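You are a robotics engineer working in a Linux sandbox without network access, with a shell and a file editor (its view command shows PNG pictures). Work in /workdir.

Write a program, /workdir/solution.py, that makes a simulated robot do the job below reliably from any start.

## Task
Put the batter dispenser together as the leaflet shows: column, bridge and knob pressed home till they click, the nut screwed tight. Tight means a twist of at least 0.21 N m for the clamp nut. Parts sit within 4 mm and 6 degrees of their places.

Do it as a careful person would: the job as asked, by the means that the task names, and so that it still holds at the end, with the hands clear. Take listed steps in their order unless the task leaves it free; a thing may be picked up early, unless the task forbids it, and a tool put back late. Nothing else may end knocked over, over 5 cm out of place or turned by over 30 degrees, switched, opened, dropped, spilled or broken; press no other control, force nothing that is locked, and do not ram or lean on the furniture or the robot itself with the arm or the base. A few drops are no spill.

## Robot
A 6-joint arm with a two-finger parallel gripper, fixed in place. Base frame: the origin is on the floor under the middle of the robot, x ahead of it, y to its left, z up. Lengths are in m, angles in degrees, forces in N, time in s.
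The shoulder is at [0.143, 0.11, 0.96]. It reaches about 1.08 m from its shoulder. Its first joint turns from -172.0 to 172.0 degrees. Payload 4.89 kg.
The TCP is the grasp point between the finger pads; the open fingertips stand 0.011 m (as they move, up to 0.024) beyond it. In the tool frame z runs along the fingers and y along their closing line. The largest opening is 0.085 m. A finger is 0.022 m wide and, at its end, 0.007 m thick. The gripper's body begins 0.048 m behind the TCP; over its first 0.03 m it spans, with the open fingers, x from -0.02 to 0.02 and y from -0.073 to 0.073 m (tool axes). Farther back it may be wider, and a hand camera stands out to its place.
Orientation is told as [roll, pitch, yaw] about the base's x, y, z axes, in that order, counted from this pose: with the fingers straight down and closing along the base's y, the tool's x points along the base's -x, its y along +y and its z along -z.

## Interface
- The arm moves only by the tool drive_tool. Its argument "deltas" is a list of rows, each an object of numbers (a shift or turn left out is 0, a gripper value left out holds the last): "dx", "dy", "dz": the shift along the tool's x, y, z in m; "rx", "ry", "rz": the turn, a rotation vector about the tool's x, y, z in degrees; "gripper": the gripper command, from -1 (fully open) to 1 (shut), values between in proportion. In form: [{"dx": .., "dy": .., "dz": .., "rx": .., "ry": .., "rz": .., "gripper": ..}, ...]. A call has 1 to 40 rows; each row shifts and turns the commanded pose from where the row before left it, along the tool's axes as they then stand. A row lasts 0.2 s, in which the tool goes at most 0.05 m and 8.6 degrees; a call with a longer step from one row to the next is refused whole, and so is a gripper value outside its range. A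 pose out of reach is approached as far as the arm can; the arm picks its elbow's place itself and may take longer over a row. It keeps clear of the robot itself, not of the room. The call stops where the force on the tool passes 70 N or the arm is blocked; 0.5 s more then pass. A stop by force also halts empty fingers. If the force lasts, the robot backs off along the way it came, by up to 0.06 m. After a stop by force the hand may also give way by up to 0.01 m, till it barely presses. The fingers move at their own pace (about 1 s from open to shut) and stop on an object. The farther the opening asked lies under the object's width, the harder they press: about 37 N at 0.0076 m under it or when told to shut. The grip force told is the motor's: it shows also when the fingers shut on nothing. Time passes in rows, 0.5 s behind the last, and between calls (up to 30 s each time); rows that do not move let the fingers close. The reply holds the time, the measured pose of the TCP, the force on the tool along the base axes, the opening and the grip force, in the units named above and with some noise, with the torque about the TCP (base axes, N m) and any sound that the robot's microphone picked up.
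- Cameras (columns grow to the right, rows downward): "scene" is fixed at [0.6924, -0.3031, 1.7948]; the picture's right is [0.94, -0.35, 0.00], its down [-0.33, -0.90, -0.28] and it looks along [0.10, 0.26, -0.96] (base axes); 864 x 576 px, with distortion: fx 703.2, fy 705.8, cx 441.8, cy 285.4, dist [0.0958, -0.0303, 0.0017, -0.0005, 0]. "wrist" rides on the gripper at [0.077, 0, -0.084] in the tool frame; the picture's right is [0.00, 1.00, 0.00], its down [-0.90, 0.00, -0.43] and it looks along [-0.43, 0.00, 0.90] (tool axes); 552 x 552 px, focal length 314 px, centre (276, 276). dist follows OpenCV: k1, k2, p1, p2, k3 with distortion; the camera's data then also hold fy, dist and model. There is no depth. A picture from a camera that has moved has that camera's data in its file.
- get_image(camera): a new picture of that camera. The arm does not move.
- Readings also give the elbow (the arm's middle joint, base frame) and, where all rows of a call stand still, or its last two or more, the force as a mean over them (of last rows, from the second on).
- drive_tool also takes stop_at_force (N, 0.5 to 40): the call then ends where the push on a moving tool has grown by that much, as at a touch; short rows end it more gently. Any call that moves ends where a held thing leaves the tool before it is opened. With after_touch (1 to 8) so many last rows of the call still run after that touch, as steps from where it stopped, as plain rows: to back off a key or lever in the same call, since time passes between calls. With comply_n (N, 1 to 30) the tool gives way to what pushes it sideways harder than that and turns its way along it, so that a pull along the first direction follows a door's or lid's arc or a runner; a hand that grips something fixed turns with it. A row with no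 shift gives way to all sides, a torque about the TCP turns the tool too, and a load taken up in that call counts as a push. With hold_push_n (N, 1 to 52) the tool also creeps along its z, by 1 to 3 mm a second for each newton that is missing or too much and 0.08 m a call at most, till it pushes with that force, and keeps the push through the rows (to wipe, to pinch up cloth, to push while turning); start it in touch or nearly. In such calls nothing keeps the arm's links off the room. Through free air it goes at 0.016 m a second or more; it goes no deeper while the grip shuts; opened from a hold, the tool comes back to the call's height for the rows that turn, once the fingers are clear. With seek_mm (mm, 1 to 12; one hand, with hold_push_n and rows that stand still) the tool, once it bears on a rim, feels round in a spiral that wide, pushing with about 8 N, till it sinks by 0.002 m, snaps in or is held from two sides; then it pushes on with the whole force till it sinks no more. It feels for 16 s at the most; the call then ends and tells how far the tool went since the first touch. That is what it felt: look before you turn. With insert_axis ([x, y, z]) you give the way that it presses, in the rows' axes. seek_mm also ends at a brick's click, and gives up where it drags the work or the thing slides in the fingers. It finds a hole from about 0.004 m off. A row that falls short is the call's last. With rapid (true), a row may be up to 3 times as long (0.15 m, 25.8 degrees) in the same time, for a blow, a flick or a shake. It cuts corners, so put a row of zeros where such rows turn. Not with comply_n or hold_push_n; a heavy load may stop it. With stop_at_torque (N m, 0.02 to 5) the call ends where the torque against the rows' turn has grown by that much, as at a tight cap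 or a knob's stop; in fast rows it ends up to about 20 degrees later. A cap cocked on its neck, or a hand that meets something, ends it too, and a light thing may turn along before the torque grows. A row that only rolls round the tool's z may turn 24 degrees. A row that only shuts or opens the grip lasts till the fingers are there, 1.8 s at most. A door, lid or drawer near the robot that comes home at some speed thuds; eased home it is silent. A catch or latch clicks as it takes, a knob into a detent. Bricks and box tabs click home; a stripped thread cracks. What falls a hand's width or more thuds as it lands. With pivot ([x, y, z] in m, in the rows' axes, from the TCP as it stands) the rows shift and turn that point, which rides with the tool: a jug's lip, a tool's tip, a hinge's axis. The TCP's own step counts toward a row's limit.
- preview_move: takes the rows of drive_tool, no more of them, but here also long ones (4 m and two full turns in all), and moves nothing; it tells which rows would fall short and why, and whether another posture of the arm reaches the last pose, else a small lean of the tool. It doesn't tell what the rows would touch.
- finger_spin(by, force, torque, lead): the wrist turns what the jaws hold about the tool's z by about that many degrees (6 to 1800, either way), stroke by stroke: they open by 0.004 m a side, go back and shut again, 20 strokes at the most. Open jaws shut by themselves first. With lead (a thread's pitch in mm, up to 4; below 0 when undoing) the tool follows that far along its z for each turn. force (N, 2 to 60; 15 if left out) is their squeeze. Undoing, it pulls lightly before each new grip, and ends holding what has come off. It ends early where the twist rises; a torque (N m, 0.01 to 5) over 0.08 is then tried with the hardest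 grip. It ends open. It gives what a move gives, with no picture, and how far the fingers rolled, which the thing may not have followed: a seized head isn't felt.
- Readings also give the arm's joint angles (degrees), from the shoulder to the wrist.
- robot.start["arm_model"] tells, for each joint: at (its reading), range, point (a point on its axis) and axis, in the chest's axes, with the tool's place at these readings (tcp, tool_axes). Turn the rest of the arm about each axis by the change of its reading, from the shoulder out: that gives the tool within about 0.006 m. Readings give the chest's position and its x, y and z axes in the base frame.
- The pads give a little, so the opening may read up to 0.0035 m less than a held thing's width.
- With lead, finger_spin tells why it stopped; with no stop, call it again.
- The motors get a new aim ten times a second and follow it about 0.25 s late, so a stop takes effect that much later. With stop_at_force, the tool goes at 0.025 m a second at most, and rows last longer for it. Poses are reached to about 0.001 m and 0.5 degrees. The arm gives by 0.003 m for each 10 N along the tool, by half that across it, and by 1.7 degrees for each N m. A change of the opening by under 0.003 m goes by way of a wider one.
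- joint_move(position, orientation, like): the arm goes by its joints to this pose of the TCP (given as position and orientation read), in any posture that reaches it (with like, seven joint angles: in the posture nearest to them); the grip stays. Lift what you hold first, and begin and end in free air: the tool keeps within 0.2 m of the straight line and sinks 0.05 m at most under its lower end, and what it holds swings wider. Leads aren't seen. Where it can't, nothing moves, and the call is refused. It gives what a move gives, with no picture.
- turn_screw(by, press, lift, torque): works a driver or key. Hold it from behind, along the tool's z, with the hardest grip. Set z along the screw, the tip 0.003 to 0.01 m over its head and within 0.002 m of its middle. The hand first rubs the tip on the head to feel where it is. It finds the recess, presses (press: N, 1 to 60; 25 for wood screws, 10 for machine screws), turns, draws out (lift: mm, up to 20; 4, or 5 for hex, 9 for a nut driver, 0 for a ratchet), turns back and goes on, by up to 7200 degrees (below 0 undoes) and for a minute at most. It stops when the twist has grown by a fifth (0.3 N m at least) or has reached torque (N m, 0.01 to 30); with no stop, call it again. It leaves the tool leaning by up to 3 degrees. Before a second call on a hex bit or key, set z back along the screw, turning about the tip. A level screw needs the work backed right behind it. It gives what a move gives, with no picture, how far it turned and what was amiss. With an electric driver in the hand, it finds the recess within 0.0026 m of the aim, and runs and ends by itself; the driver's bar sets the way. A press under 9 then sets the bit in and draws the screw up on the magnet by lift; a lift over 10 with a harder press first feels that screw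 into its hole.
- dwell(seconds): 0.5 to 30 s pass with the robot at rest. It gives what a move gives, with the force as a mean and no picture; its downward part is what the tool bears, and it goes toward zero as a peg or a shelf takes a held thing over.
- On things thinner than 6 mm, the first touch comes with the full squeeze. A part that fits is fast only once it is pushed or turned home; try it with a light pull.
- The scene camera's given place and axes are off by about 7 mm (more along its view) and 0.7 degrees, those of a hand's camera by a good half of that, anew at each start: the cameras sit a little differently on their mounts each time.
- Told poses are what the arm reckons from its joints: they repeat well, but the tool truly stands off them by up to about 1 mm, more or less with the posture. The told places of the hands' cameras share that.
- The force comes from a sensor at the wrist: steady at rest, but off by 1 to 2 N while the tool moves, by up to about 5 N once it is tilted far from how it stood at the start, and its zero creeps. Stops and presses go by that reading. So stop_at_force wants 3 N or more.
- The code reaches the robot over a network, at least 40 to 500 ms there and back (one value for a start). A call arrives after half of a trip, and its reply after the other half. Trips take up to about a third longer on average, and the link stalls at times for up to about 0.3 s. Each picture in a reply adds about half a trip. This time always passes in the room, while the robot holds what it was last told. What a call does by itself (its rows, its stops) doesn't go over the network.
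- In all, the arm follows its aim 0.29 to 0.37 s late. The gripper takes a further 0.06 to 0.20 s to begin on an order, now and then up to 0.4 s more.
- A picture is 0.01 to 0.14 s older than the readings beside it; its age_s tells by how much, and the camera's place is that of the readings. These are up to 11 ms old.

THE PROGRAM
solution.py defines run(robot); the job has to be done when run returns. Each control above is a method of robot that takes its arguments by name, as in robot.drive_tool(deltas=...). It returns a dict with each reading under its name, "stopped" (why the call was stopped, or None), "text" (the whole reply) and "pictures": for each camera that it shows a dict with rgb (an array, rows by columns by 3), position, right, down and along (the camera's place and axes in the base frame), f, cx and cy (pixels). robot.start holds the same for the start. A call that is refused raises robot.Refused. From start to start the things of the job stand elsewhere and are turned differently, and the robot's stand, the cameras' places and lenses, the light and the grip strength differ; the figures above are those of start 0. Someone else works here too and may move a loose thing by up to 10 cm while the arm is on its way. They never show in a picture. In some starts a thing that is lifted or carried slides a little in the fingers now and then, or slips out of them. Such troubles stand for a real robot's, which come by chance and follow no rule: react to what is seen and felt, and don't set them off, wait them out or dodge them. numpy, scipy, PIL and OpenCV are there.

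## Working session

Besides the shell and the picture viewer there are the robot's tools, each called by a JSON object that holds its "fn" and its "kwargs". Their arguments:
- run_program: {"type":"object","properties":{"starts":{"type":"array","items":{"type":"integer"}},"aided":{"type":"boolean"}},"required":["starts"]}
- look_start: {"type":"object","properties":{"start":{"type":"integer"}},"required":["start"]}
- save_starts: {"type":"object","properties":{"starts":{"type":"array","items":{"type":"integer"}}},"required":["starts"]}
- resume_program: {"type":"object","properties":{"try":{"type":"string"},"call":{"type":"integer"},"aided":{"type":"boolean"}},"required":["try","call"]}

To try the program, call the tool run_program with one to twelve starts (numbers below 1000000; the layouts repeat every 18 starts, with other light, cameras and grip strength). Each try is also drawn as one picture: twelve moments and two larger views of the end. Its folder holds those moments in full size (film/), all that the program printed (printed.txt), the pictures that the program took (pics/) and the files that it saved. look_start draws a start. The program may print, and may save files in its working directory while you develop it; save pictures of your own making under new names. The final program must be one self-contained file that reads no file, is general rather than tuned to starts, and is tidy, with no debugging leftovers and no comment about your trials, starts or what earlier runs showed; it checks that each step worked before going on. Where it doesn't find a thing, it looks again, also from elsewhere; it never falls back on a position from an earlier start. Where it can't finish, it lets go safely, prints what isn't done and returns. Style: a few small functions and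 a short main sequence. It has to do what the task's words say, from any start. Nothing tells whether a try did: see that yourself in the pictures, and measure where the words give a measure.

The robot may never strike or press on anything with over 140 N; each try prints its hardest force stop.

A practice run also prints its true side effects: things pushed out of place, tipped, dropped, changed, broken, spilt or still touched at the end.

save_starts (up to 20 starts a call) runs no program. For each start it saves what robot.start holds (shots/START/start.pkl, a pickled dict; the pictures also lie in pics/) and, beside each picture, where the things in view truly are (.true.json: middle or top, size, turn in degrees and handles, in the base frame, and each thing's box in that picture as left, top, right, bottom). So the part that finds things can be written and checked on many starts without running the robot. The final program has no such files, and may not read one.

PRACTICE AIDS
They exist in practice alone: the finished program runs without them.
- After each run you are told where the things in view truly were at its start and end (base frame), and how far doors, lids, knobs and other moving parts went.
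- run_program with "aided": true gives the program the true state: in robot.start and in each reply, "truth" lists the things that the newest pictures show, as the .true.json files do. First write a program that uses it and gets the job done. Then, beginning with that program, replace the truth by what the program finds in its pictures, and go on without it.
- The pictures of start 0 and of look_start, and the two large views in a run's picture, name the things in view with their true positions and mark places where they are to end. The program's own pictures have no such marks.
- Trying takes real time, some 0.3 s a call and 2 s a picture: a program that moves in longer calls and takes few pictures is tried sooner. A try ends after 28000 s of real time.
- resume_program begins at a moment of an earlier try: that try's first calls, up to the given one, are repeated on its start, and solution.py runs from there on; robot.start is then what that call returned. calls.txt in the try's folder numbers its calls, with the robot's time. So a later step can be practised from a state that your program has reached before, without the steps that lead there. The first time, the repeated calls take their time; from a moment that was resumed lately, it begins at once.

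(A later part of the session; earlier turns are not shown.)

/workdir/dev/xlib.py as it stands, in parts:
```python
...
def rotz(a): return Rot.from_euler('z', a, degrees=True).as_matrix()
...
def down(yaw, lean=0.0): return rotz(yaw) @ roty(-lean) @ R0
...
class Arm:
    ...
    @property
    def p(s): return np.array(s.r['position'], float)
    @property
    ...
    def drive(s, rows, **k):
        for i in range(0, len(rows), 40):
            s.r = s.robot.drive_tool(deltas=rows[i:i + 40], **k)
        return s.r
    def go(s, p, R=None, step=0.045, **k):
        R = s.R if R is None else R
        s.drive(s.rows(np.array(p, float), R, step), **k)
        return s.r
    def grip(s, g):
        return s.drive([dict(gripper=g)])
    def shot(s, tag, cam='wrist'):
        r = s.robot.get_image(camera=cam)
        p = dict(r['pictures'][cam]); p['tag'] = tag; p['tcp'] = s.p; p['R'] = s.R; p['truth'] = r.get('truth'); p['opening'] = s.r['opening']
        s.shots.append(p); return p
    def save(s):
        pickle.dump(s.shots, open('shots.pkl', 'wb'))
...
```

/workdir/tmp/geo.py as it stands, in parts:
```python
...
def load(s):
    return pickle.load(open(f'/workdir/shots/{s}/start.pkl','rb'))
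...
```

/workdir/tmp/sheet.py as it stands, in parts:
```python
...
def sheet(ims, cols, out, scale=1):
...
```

View /workdir/tmp/a.png

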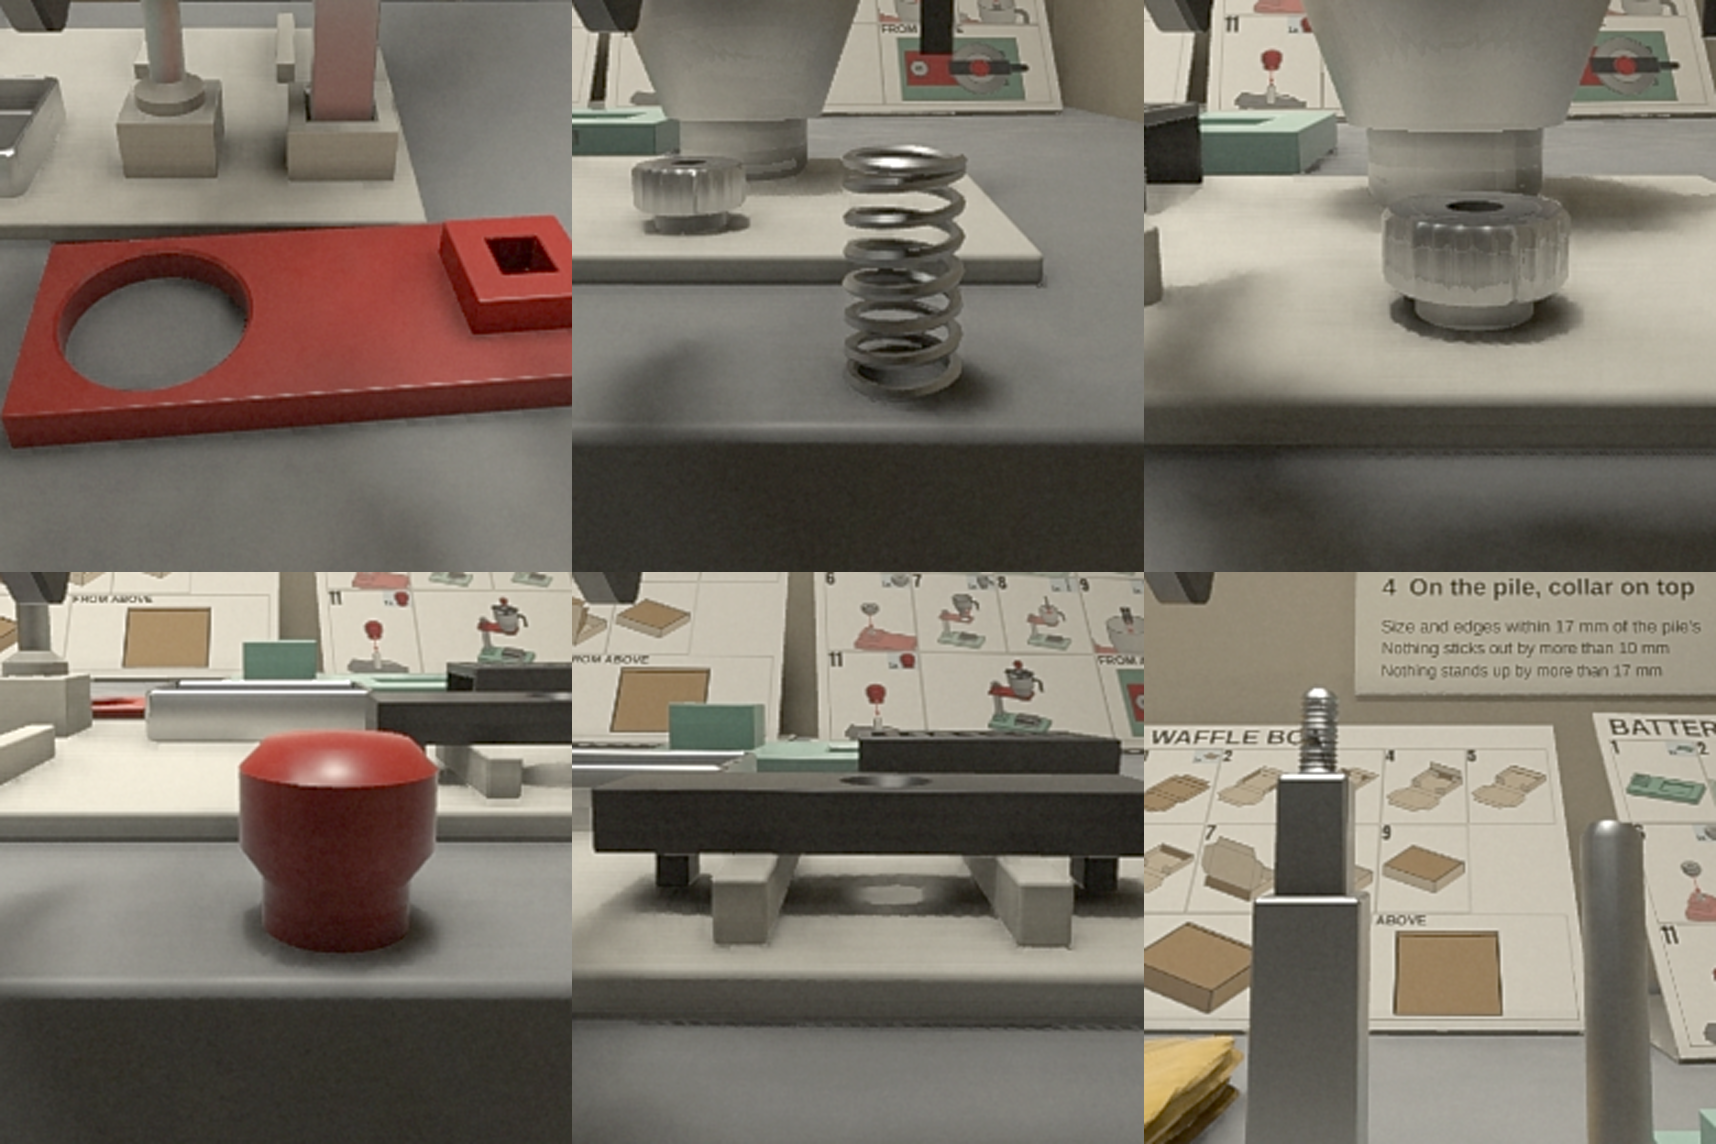

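View /workdir/tmp/b.png

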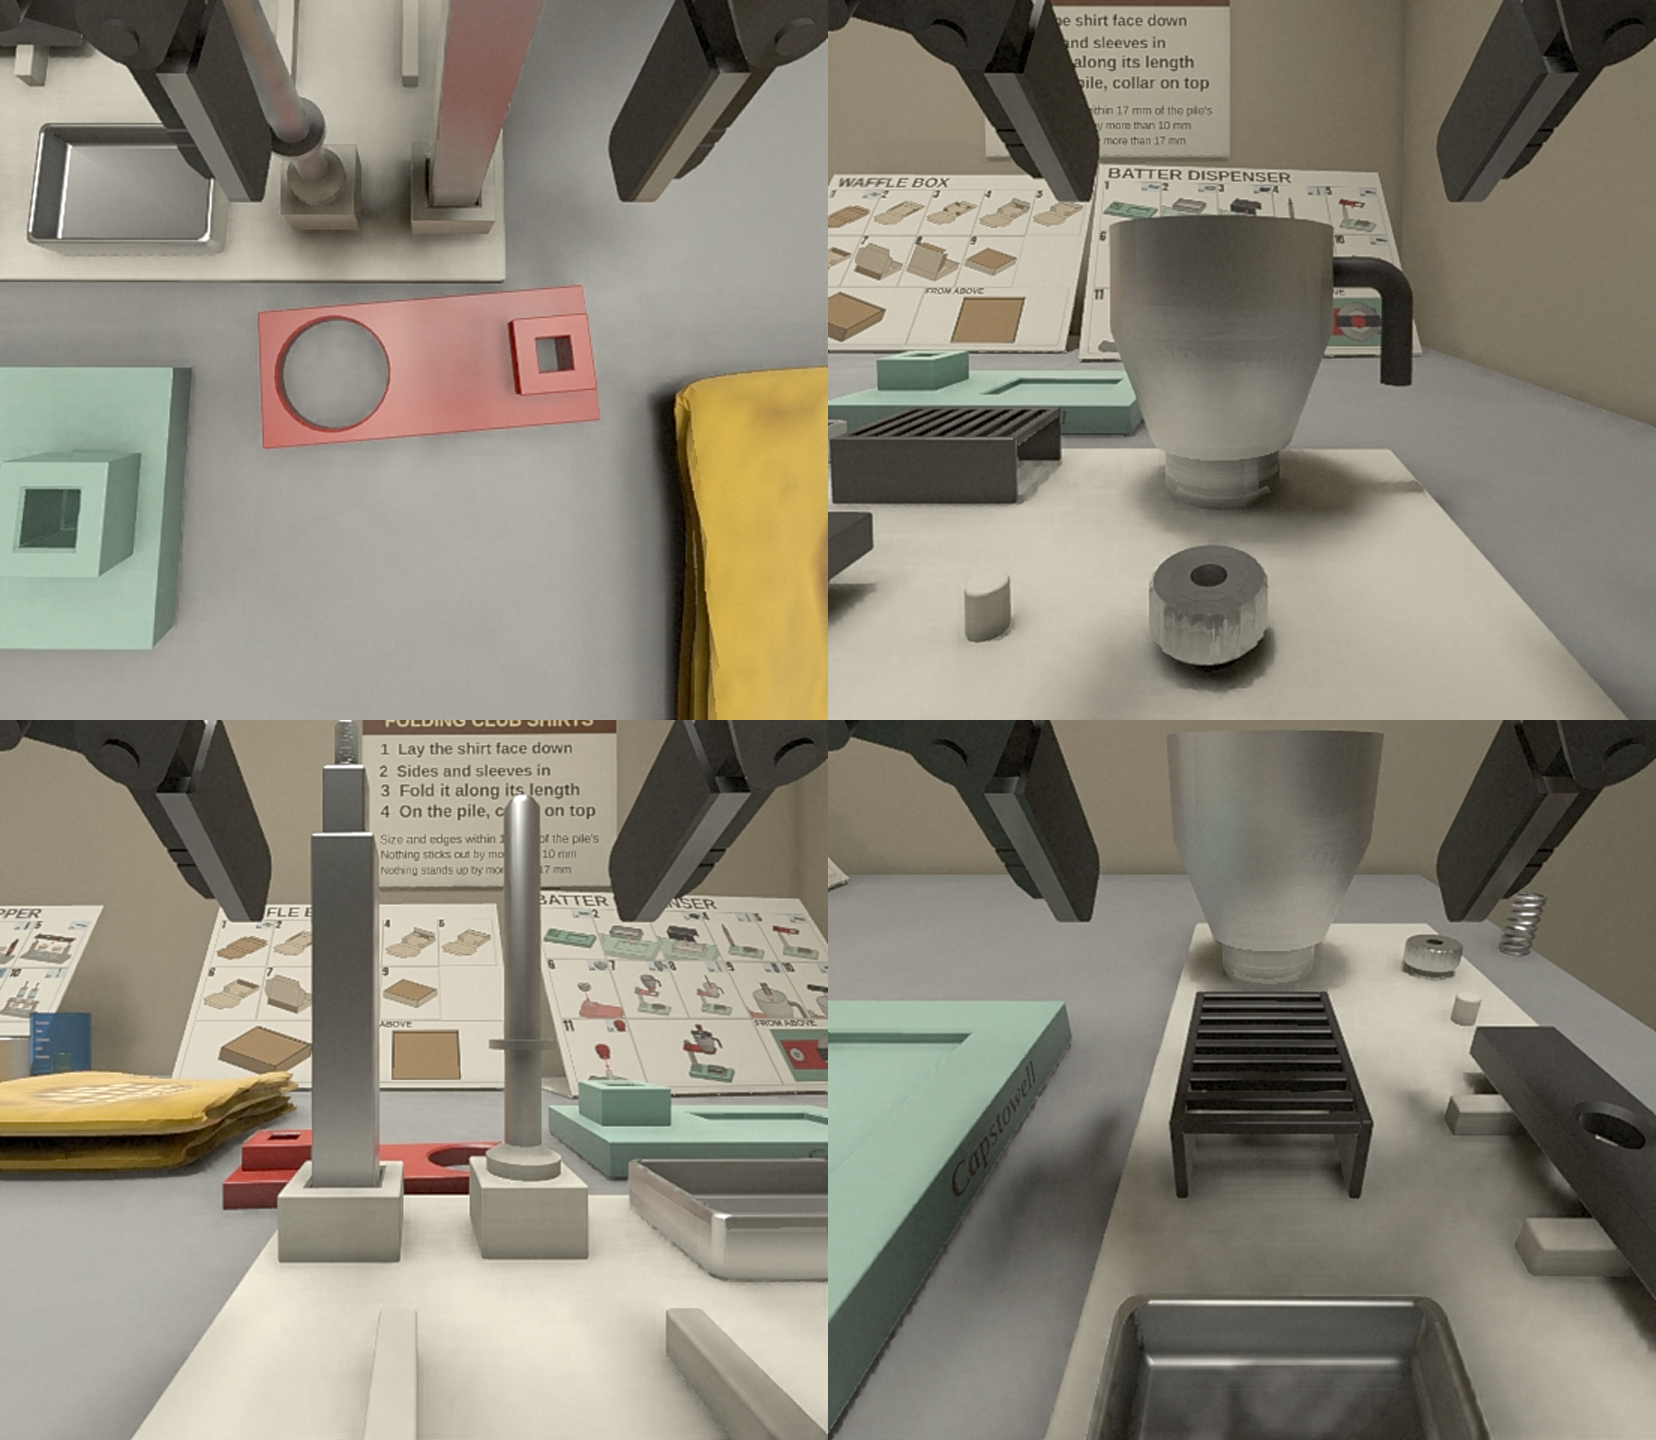

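```bash
cd /workdir
cat > dev/meas.py <<'E'
import numpy as np, cv2, pickle
from scipy.spatial.transform import Rotation as Rot
from scipy.optimize import least_squares
def pose(p=(0,0,0), rv=(0,0,0)):
    T=np.eye(4); T[:3,:3]=Rot.from_rotvec(rv).as_matrix(); T[:3,3]=p; return T
def ap(T,P): return P@T[:3,:3].T+T[:3,3]
class View:
    def __init__(s,p):
        s.p=p; s.img=cv2.GaussianBlur(p['rgb'].astype(np.float32),(0,0),0.6)
        s.T=np.eye(4); s.T[:3,:3]=Rot.from_matrix(np.c_[p['right'],p['down'],p['along']]).as_matrix(); s.T[:3,3]=p['position']
    def cam(s,cal): return s.T@pose(cal[:3],cal[3:6])
    def proj(s,P,cal):
        Q=ap(np.linalg.inv(s.cam(cal)),P); n=Q[:,:2]/Q[:,2:]
        k=1+cal[6]+cal[7]*(n**2).sum(1,keepdims=True)
        return n*k*s.p['f']+[s.p['cx']+cal[8],s.p['cy']+cal[9]]
    def snap(s,uv,n,reach):
        st=np.arange(-reach-1,reach+1.01,0.5); t=n[:,::-1]*[1,-1]
        prof=0
        for k in (-1.5,0,1.5):
            g=(uv[:,None]+st[None,:,None]*n[:,None]+k*t[:,None]).astype(np.float32)
            prof=prof+cv2.remap(s.img,g[...,0],g[...,1],cv2.INTER_CUBIC,borderMode=cv2.BORDER_REPLICATE)/3
        d=np.linalg.norm(prof[:,2:]-prof[:,:-2],axis=2); st=st[1:-1]
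        pk=(d[:,1:-1]>=d[:,:-2])&(d[:,1:-1]>d[:,2:])
        sc=pk*np.sqrt(d[:,1:-1])*np.exp(-0.5*(st[1:-1]/reach*1.2)**2)
        i=sc.argmax(1)+1; r=np.arange(len(i))
        a,b,c=d[r,i-1],d[r,i],d[r,i+1]
        off=st[i]+0.25*(a-c)/np.minimum(a-2*b+c,-1e-6)
        return off,b*(sc.max(1)>0)
def seg(a,b,n=12):
    a,b=np.array(a,float),np.array(b,float); t=np.linspace(.08,.92,n)[:,None]
    return np.c_[a+(b-a)*t,np.tile((b-a)/np.linalg.norm(b-a),(n,1))]
def rect(x,y,z,w,h,n=12):
    c=[(x-w/2,y-h/2,z),(x+w/2,y-h/2,z),(x+w/2,y+h/2,z),(x-w/2,y+h/2,z)]
    return np.vstack([seg(c[i],c[(i+1)%4],n) for i in range(4)])
def circ(x,y,z,r,n=36):
    a=np.arange(n)*2*np.pi/n
    return np.c_[x+r*np.cos(a),y+r*np.sin(a),z+0*a,-np.sin(a),np.cos(a),0*a]
def fit(views,model,x0,reaches=(10,6,4,2.5,2,2),prior=None,verbose=True):
    x=np.array(x0,float)
    for reach in reaches:
        E,cal=model(x); obs=[]
        for v in views:
            uv=v.proj(E[:,:3],cal); t=v.proj(E[:,:3]+1e-3*E[:,3:],cal)-uv; t/=np.linalg.norm(t,axis=1,keepdims=True)
            n=t[:,::-1]*[1,-1]; off,s=v.snap(uv,n,reach)
            ok=(uv>5).all(1)&(uv[:,0]<546)&(uv[:,1]<np.where(abs(uv[:,0]-276)<90,470,340))&(s>5)
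            obs.append((ok,(uv+off[:,None]*n)[ok],n[ok]))
        def res(x,split=False):
            E,cal=model(x)
            r=[((v.proj(E[ok,:3],cal)-q)*n).sum(1) for v,(ok,q,n) in zip(views,obs)]
            if split: return r
            return np.concatenate(r+[(x-x0)/prior*0.3] if prior is not None else r)
        x=least_squares(res,x,loss='cauchy',f_scale=reach/6,x_scale=1e-3).x
    if verbose: print('mad px',[ (len(r),round(float(np.median(abs(r))),2)) for r in res(x,True) if len(r)])
    return x
def overlay(v,E,cal,box=None,k=3,gam=0.7):
    uv=v.proj(E[:,:3],cal)
    if box is None:
        lo=np.clip(uv.min(0)-15,0,552).astype(int); hi=np.clip(uv.max(0)+15,0,552).astype(int); box=(*lo,*hi)
    x0,y0,x1,y1=box
    im=cv2.resize((255*(v.p['rgb'][y0:y1,x0:x1]/255)**gam).astype(np.uint8),None,fx=k,fy=k,interpolation=cv2.INTER_CUBIC)
    for u in (uv-[x0,y0]+0.5)*k-0.5: cv2.circle(im,tuple(np.round(u*8).astype(int)),10,(255,255,0),-1,cv2.LINE_AA,3)
    return im
def ortho(v,cal,O,ex,ey,xr,yr,s=5,gam=0.7):
    xs=np.arange(xr[0]*s,xr[1]*s+1)/s; ys=np.arange(yr[1]*s,yr[0]*s-1,-1)/s
    X,Y=np.meshgrid(xs,ys); P=O+1e-3*(X.reshape(-1,1)*ex+Y.reshape(-1,1)*ey)
    uv=v.proj(P,cal).reshape(*X.shape,2).astype(np.float32)
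    im=cv2.remap((255*(v.p['rgb']/255)**gam).astype(np.uint8),uv[...,0],uv[...,1],cv2.INTER_CUBIC)
    for x in range(int(np.ceil(xr[0]/10))*10,xr[1]+1,10):
        for y in range(int(np.ceil(yr[0]/10))*10,yr[1]+1,10):
            c=(int((x-xr[0])*s),int((yr[1]-y)*s)); cv2.drawMarker(im,c,(0,255,255),cv2.MARKER_CROSS,5)
            if x==int(np.ceil(xr[0]/10))*10: cv2.putText(im,str(y),(c[0]+3,c[1]+4),0,0.35,(255,255,0))
            elif y==int(np.ceil(yr[0]/10))*10: cv2.putText(im,str(x),(c[0]-6,c[1]-4),0,0.35,(255,255,0))
    return im
E
cat > dev/m1.py <<'E'
import sys; sys.path[:0]=['/workdir/dev','/workdir/tmp']
from meas import *; from sheet import sheet
np.set_printoptions(suppress=True,precision=2,linewidth=150)
A=[View(p) for p in pickle.load(open('/workdir/runs/004_start5/shots.pkl','rb'))]
B=[View(p) for p in pickle.load(open('/workdir/runs/005_start5/shots.pkl','rb'))]
W=pose(rv=(0,0,-np.pi/4))@pose((0.46,0.435,0.74))
def xf(T,E): return np.c_[ap(T,E[:,:3]),E[:,3:]@T[:3,:3].T]
def m0(x):
    T=W@pose((0,0.175,0))@pose(x[:3],x[3:6])
    return xf(T,rect(0,0,0.02,0.19,0.11,25)),np.r_[x[6:12],0,0,0,0]
x=fit(B[:7],m0,np.zeros(12),reaches=(16,12,8,6,4,2.5,2,2),prior=np.r_[[.005]*3,[.01]*3,[.005]*3,[.01]*3])
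print(x*1e3)
E,cal=m0(x)
sheet([overlay(v,E,cal,(60,40,500,400),1) for v in B[:6]],3,'/workdir/tmp/a.png')
np.save('/workdir/tmp/x0.npy',x)
T=W@pose((0,0.175,0))@pose(x[:3],x[3:6])
sheet([ortho(A[7],cal,ap(T,np.array([0,0,z])),T[:3,0],T[:3,1],(-100,100),(-60,60),4) for z in (0.042,)]+[ortho(B[0],cal,ap(T,np.array([0,0,z])),T[:3,0],T[:3,1],(-100,100),(-60,60),4) for z in (0.02,)],2,'/workdir/tmp/b.png')
E
python3 dev/m1.py
```

```text
mad px [(100, 0.23), (98, 0.23), (100, 0.2), (98, 0.13), (100, 0.12), (99, 0.26), (100, 0.11)]
[-0.73 -0.74  0.05  0.44  0.62 -6.88  6.3  -3.14  2.22  6.51  3.31  5.53]
```

View /workdir/tmp/b.png

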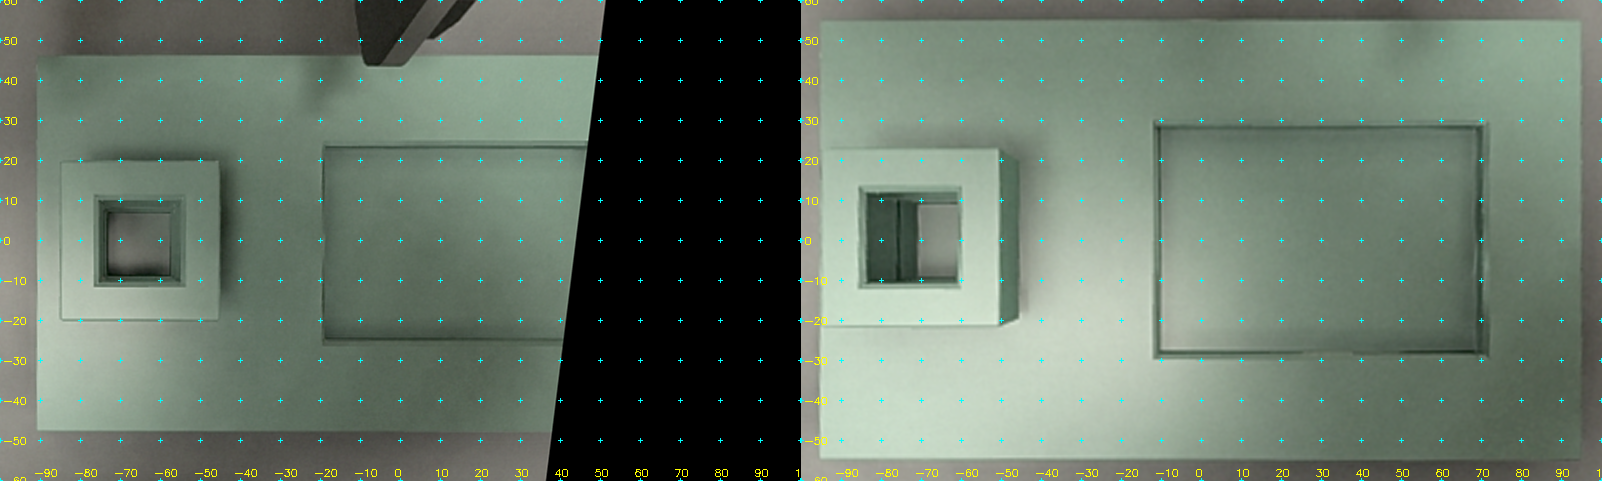

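```bash
cd /workdir; cat > dev/m2.py <<'E'
import sys; sys.path[:0]=['/workdir/dev','/workdir/tmp']
from meas import *; from sheet import sheet
np.set_printoptions(suppress=True,precision=2,linewidth=150)
A=[View(p) for p in pickle.load(open('/workdir/runs/004_start5/shots.pkl','rb'))]
B=[View(p) for p in pickle.load(open('/workdir/runs/005_start5/shots.pkl','rb'))]
W=pose(rv=(0,0,-np.pi/4))@pose((0.46,0.435,0.74))
def xf(T,E): return np.c_[ap(T,E[:,:3]),E[:,3:]@T[:3,:3].T]
x0=np.load('/workdir/tmp/x0.npy')
def m0(x):
    T=W@pose((0,0.175,0))@pose(x[:3],x[3:6])
    return xf(T,np.vstack([rect(0,0,0.02,0.19,0.11,25),rect(-.065,0,.042,.04,.04)])),np.r_[x[6:12],x[12:16] if len(x)>12 else [0]*4]
V=B[:8]+[A[i] for i in (4,7,8,9,13,16)]
if __name__=='__main__':
    x=fit(V,m0,x0,reaches=(4,2.5,2,2),prior=np.r_[[.005]*3,[.01]*3,[.005]*3,[.01]*3]*3); print(x*1e3)
    np.save('/workdir/tmp/x1.npy',x)
    y=fit(V,m0,np.r_[x,0,0,0,0],reaches=(2,2,2),prior=np.r_[[.005]*3,[.01]*3,[.005]*3,[.01]*3,.01,.01,2,2]*3); print(y*1e3)
    cal=m0(x)[1]
    def top(v,u,vv,z,xr,yr,s=5): return ortho(v,cal,ap(W,np.array([u,vv,z])),W[:3,0],W[:3,1],xr,yr,s)
    def side(v,u,vv,z,xr,yr,s=5): return ortho(v,cal,ap(W,np.array([u,vv,z])),W[:3,0],W[:3,2],xr,yr,s)
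    sheet([side(B[17],-.214,.03,.008,(-25,25),(-10,175)),side(B[18],-.214,.04,.008,(-25,25),(-10,175)),side(B[17],-.156,.04,.008,(-25,25),(-10,175)),side(B[18],-.156,.04,.008,(-25,25),(-10,175))],4,'/workdir/tmp/a.png')
    a=cv2.imread('/workdir/tmp/a.png')[...,::-1]
    h=side(B[16],.155,.033,.008,(-55,90),(-20,165))
    cv2.imwrite('/workdir/tmp/a.png',np.hstack([a,h])[...,::-1])
E
python3 dev/m2.py
```

```text
mad px [(148, 0.31), (146, 0.36), (148, 0.25), (146, 0.39), (141, 0.16), (143, 0.31), (148, 0.21), (75, 0.54), (148, 0.33), (103, 0.24), (126, 0.25), (94, 0.37), (80, 0.09), (28, 0.36)]
[-0.7  -0.71  0.02  2.01 -0.85 -2.03  5.94 -3.51  2.22  5.01  5.25  0.61]
mad px [(148, 0.29), (146, 0.31), (147, 0.19), (146, 0.32), (141, 0.2), (143, 0.3), (148, 0.18), (75, 0.48), (148, 0.39), (103, 0.25), (126, 0.26), (95, 0.49), (80, 0.08), (28, 0.13)]
[   -0.72    -0.7      0.09     2.38    -2.26    -1.3      5.8     -3.72     2.67     5.96     1.61    -0.78    -3.11     2.1  -1554.4   -634.  ]
```

View /workdir/tmp/a.png

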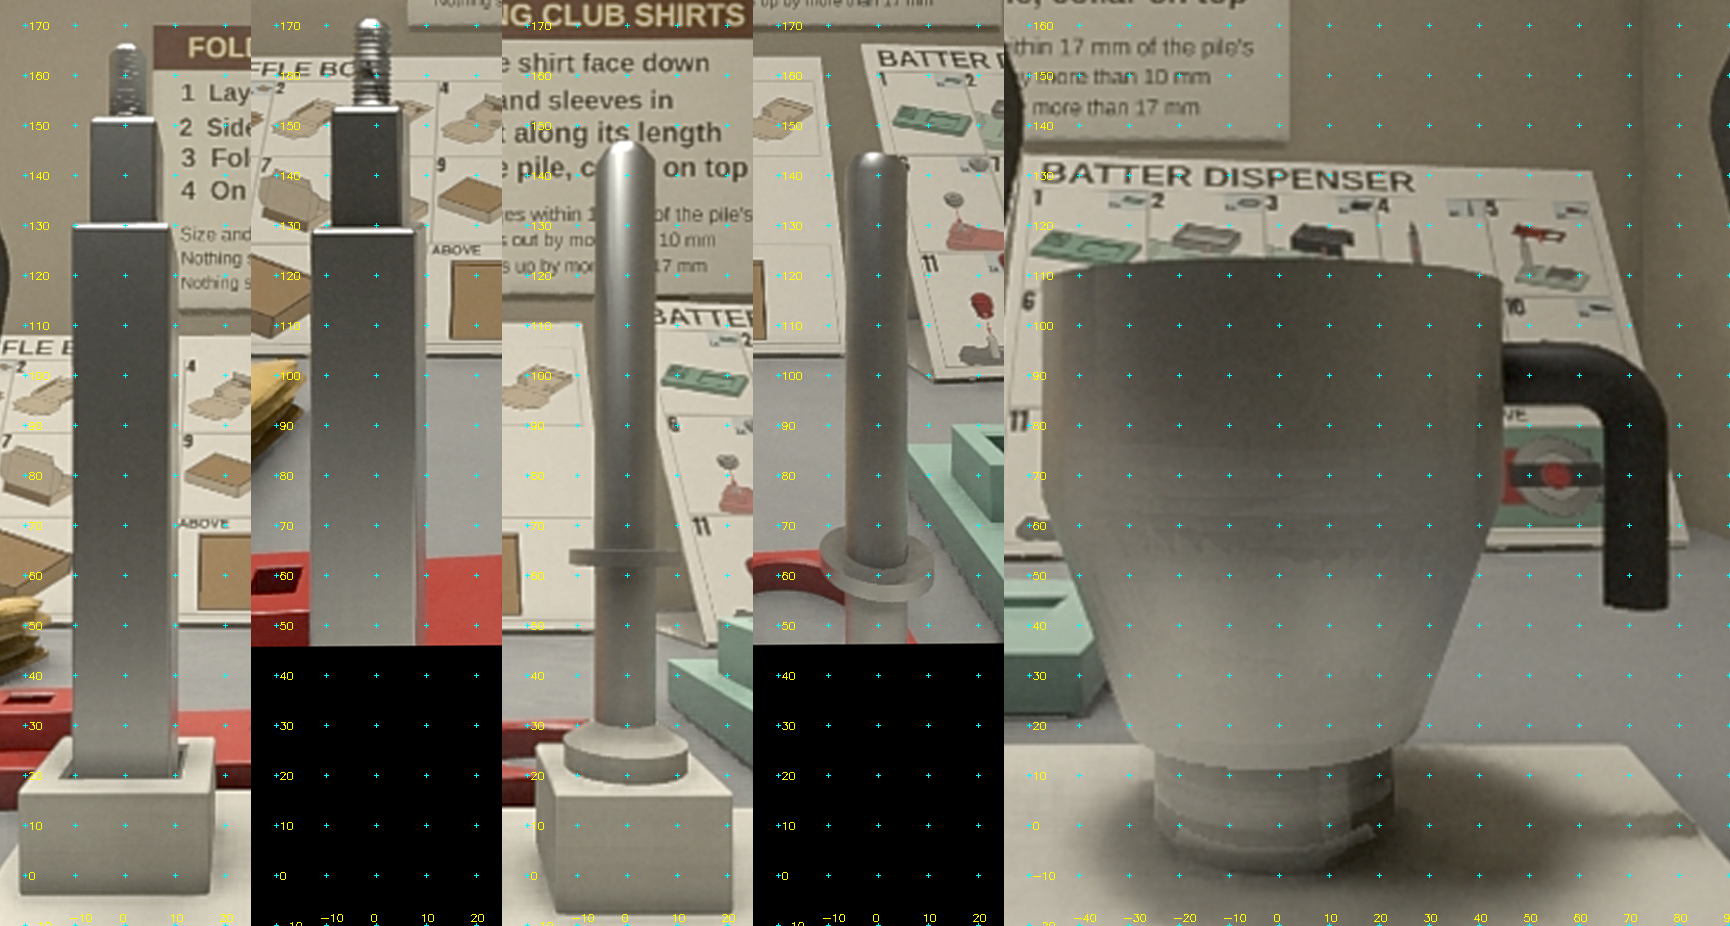

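```bash
cd /workdir; cat > dev/m3.py <<'E'
from m2 import *
x=np.load('/workdir/tmp/x1.npy'); cal=m0(x)[1]
W=W@pose((-.0007,-.0007,0))
def top(v,u,vv,z,xr,yr,s=5,W=W): return ortho(v,cal,ap(W,np.array([u,vv,z])),W[:3,0],W[:3,1],xr,yr,s,0.55)
def side(v,u,vv,z,xr,yr,s=5,W=W): return ortho(v,cal,ap(W,np.array([u,vv,z])),W[:3,0],W[:3,2],xr,yr,s,0.55)
Wa=pose((0.573,0.21,0.74),(0,0,np.radians(-40)))
def uv(p): return ap(np.linalg.inv(W),np.array(p))[:2]
r1=[top(A[10],-.07,.04,.026,(-48,48),(-36,36)),top(A[12],.04,.04,.034,(-45,45),(-36,36)),top(B[7],0,0,.012,(-80,80),(-36,36),W=Wa)]
r2=[top(A[14],.01,-.045,.029,(-55,55),(-36,36)),side(B[15],.01,-.058,.0,(-55,55),(-10,62)),top(B[7],-.055,0,.024,(-25,25),(-36,36),W=Wa),top(A[16],.155,.033,.013,(-35,35),(-36,36))]
r3=[side(B[10],*uv([0.69,-0.251,0]),0,(-20,20),(-8,42),7),side(B[12],*uv([0.706,-0.164,0]),0.008,(-20,20),(-15,35),7),side(B[14],*uv([0.51,-0.065,0]),0,(-20,20),(-10,40),7),top(B[9],*uv([0.69,-0.251,0]),0.036,(-20,20),(-25,25),7),top(B[11],*uv([0.706,-0.164,0]),0.024,(-20,20),(-25,25),7),top(B[13],*uv([0.51,-0.065,0]),0.025,(-20,20),(-25,25),7)]
sheet([np.hstack(r) for r in (r1,r2,r3)],1,'/workdir/tmp/a.png')
E
cd dev; python3 m3.py
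```

```text
(no output)
```

View /workdir/tmp/a.png

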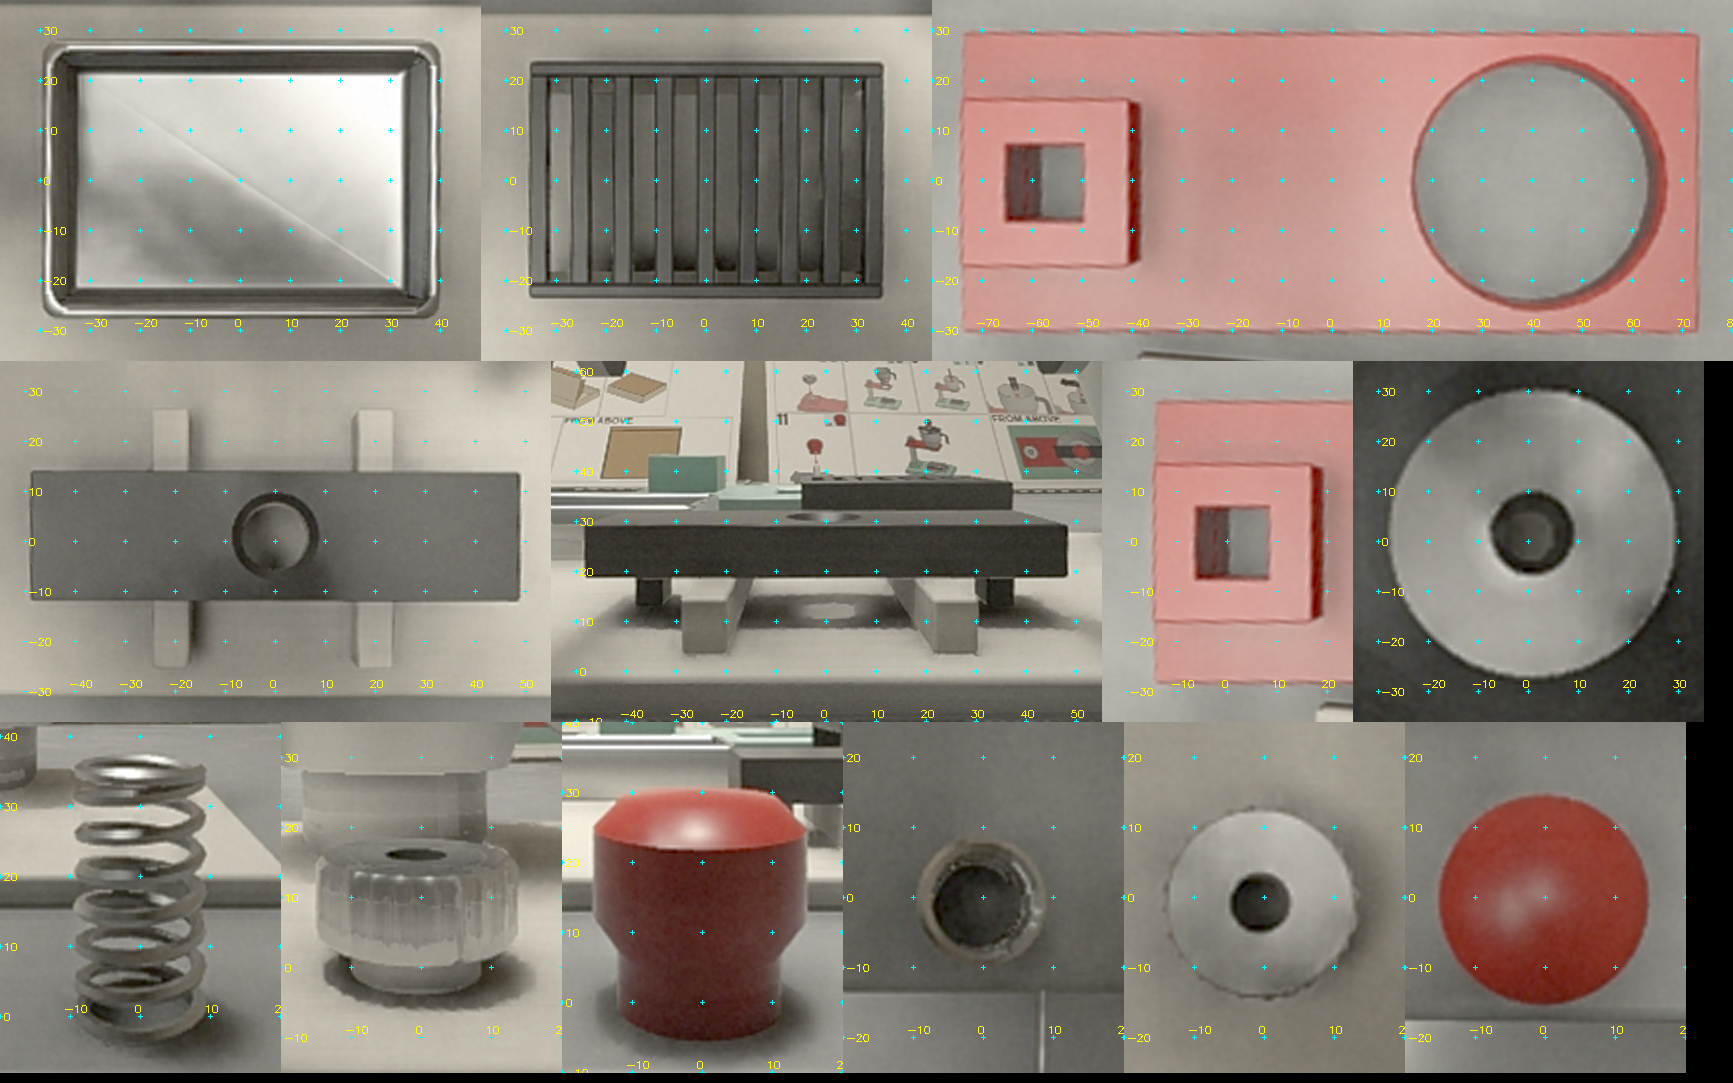

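```bash
cd /workdir
cat > dev/x3.py <<'E'
def run(robot):
    np.set_printoptions(suppress=True, precision=2, linewidth=150)
    a = Arm(robot)
    W = rotz(-45); B = W @ np.array([0.46, 0.435, 0])
    def w(u, v, z): return B + W @ np.array([u, v, z])
    def err(p, R): return f"{(a.p - p) * 1e3} {Rot.from_matrix(a.R @ R.T).as_rotvec(degrees=True)} F {a.r['wrist_force']} t {a.r['clock']}"
    a.go([0.5, -0.1, 1.05])
    for p, R in [(w(0.2, 0.25, 1.0), down(45)), (w(0.25, 0.22, 0.85), down(-45))]:
        a.go(p, R); print('go', err(p, R))
        for i in range(2):
            a.drive([{}] * 2); print('still', err(p, R))
        for i in range(4):
            a.go(p, R); print('again', err(p, R))
        for i in range(3):
            a.drive([dict(dx=0.0002)]); print('dx .2', err(p, R))
    for g in (-1, -0.75, -0.5, -0.25, 0, 0.25, 0.5, 0.75, 1):
        a.grip(g); print('grip', g, a.r['opening'], a.r['grip_force'], a.r['clock'])
        a.go(w(0.25, 0.22, 0.775), R)
        if g in (-1, -0.5, 0, 0.5, 1): a.shot('f')
        a.drive([dict(dz=0.002)] * 20, stop_at_force=4); print('   touch', a.p[2], a.r['wrist_force'], a.r['stopped'], a.r['clock'])
        a.drive([{}] * 3); print('   rest', a.p[2], a.r['wrist_force'])
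        a.go(w(0.25, 0.22, 0.775), R)
    print(a.r['text'])
    a.drive([{}] * 5, hold_push_n=15); print(a.r['text'])
    a.drive([{}] * 5); print(a.p, a.r['wrist_force'])
    a.drive([dict(dz=-0.001)]); print(a.p, a.r['wrist_force'])
    a.drive([dict(dz=-0.001)]); print(a.p, a.r['wrist_force'])
    a.go(w(0.25, 0.22, 0.9), R)
    print(robot.preview_move(deltas=[dict(dx=-0.5)]))
    a.save()
E
cat dev/xlib.py dev/x3.py > solution.py
```

```text
(no output)
```

{"fn": "run_program", "kwargs": {"starts": [5], "aided": true}}

```text
start 5: the program ran to its end; ended at 95 s after 77 calls; force stops 0; side effects: none; picture: runs/006_start5/film.png
truly, at the start (base frame, m): drip pan middle [0.612, 0.06, 0.757], turned -45.0 degrees; drip grate middle [0.689, -0.018, 0.761], turned -45.0 degrees; ring arm middle [0.573, 0.21, 0.752], turned -40.0 degrees; batter hopper middle [0.779, -0.116, 0.801], turned -45.0 degrees; plunger rod middle [0.551, 0.121, 0.822], turned -45.0 degrees; return spring middle [0.69, -0.251, 0.758], turned -55.0 degrees; stand column middle [0.51, 0.162, 0.833], turned -45.0 degrees; clamp nut middle [0.706, -0.164, 0.756], turned 135.0 degrees; guide bridge middle [0.609, -0.056, 0.759], turned -45.0 degrees; plunger knob middle [0.51, -0.065, 0.755], turned -138.0 degrees; draining board middle [0.633, -0.018, 0.755], turned -45.0 degrees
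truly, at the end (base frame, m): drip pan middle [0.612, 0.06, 0.757], turned -45.0 degrees; drip grate middle [0.689, -0.018, 0.761], turned -45.0 degrees; ring arm middle [0.573, 0.21, 0.752], turned -40.0 degrees; batter hopper middle [0.779, -0.116, 0.801], turned -45.0 degrees; plunger rod middle [0.551, 0.121, 0.822], turned -45.0 degrees; return spring middle [0.69, -0.251, 0.758], turned -55.0 degrees; clamp nut middle [0.706, -0.164, 0.756], turned 135.0 degrees; leaflet middle [1.109, 0.218, 0.873], turned -38.0 degrees; dispenser base middle [0.757, 0.106, 0.761], turned -45.0 degrees; draining board middle [0.633, -0.018, 0.755], turned -45.0 degrees
-210.0]
chest position: [-0.0006, -0.0001, 0.9599]
chest axes: [[1.0, 0.0, 0.0006], [0.0, 1.0, 0.0], [-0.0006, 0.0, 1.0]]
[ 0.97 -0.04  0.76] [-5.4, 1.0, 16.5]
[ 0.97 -0.04  0.76] [-4.6, 0.6, 13.3]
[ 0.97 -0.04  0.76] [-4.6, 0.4, 13.5]
{'stopped': None, 'text': 'would fall short: row 1 (row 1: joint 3 at its end (1 is at the shoulder); short by 0.497 m and 0.0 degrees; no clear posture reaches the last pose from here)', 'would fall short': 'row 1 (row 1: joint 3 at its end (1 is at the shoulder); short by 0.497 m and 0.0 degrees; no clear posture reaches the last pose from here)', 'truth': [{'name': 'drip pan', 'centre': [0.612, 0.06, 0.757], 'size': [0.08, 0.056, 0.018], 'yaw': -45.0, 'tilt': 0, 'foot_top_z': [0.748, 0.766]}, {'name': 'drip grate', 'centre': [0.689, -0.018, 0.761], 'size': [0.071, 0.048, 0.026], 'yaw': -45.0, 'tilt': 0, 'foot_top_z': [0.748, 0.774]}, {'name': 'ring arm', 'centre': [0.573, 0.21, 0.752], 'size': [0.147, 0.06, 0.024], 'yaw': -40.0, 'tilt': 0, 'foot_top_z': [0.74, 0.764]}, {'name': 'batter hopper', 'centre': [0.779, -0.116, 0.801], 'size': [0.126, 0.09, 0.107], 'yaw': -45.0, 'tilt':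 0, 'foot_top_z': [0.748, 0.855], 'handles': [[0.817, -0.154, 0.812]]}, {'name': 'plunger rod', 'centre': [0.551, 0.121, 0.822], 'size': [0.024, 0.024, 0.14], 'yaw': -45.0, 'tilt': 0, 'foot_top_z': [0.752, 0.892]}, {'name': 'return spring', 'centre': [0.69, -0.251, 0.758], 'size': [0.02, 0.02, 0.036], 'yaw': -55.0, 'tilt': 0, 'foot_top_z': [0.74, 0.776]}, {'name': 'stand column', 'centre': [0.51, 0.162, 0.833], 'size': [0.02, 0.02, 0.17], 'yaw': -45.0, 'tilt': 0, 'foot_top_z': [0.748, 0.918]}, {'name': 'clamp nut', 'centre': [0.706, -0.164, 0.756], 'size': [0.028, 0.028, 0.016], 'yaw': 135.0, 'tilt': 0, 'foot_top_z': [0.748, 0.764]}, {'name': 'guide bridge', 'centre': [0.609, -0.056, 0.759], 'size': [0.098, 0.026, 0.019], 'yaw': -45.0, 'tilt': 0, 'foot_top_z': [0.75, 0.769]}, {'name': 'plunger knob', 'centre': [0.51, -0.065, 0.755], 'size': [0.03, 0.03, 0.03], 'yaw': -138.0, 'tilt': 0, 'foot_top_z': [0.74, 0.77]}, {'name': 'leaflet', 'centre': [1.109, 0.218, 0.873], 'size': [0.42, 0.193, 0.265], 'yaw': -38.0, 'tilt': 0, 'foot_top_z': [0.74, 1.005]}, {'name': 'dispenser base', 'centre': [0.757, 0.106, 0.761], 'size': [0.19, 0.11, 0.042], 'yaw': -45.0, 'tilt': 0, 'foot_top_z': [0.74, 0.782]}, {'name': 'draining board', 'centre': [0.633, -0.018, 0.755], 'size': [0.48, 0.16, 0.03], 'yaw': -45.0, 'tilt': 0, 'foot_top_z': [0.74, 0.77]}], 'pictures': {}}
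```

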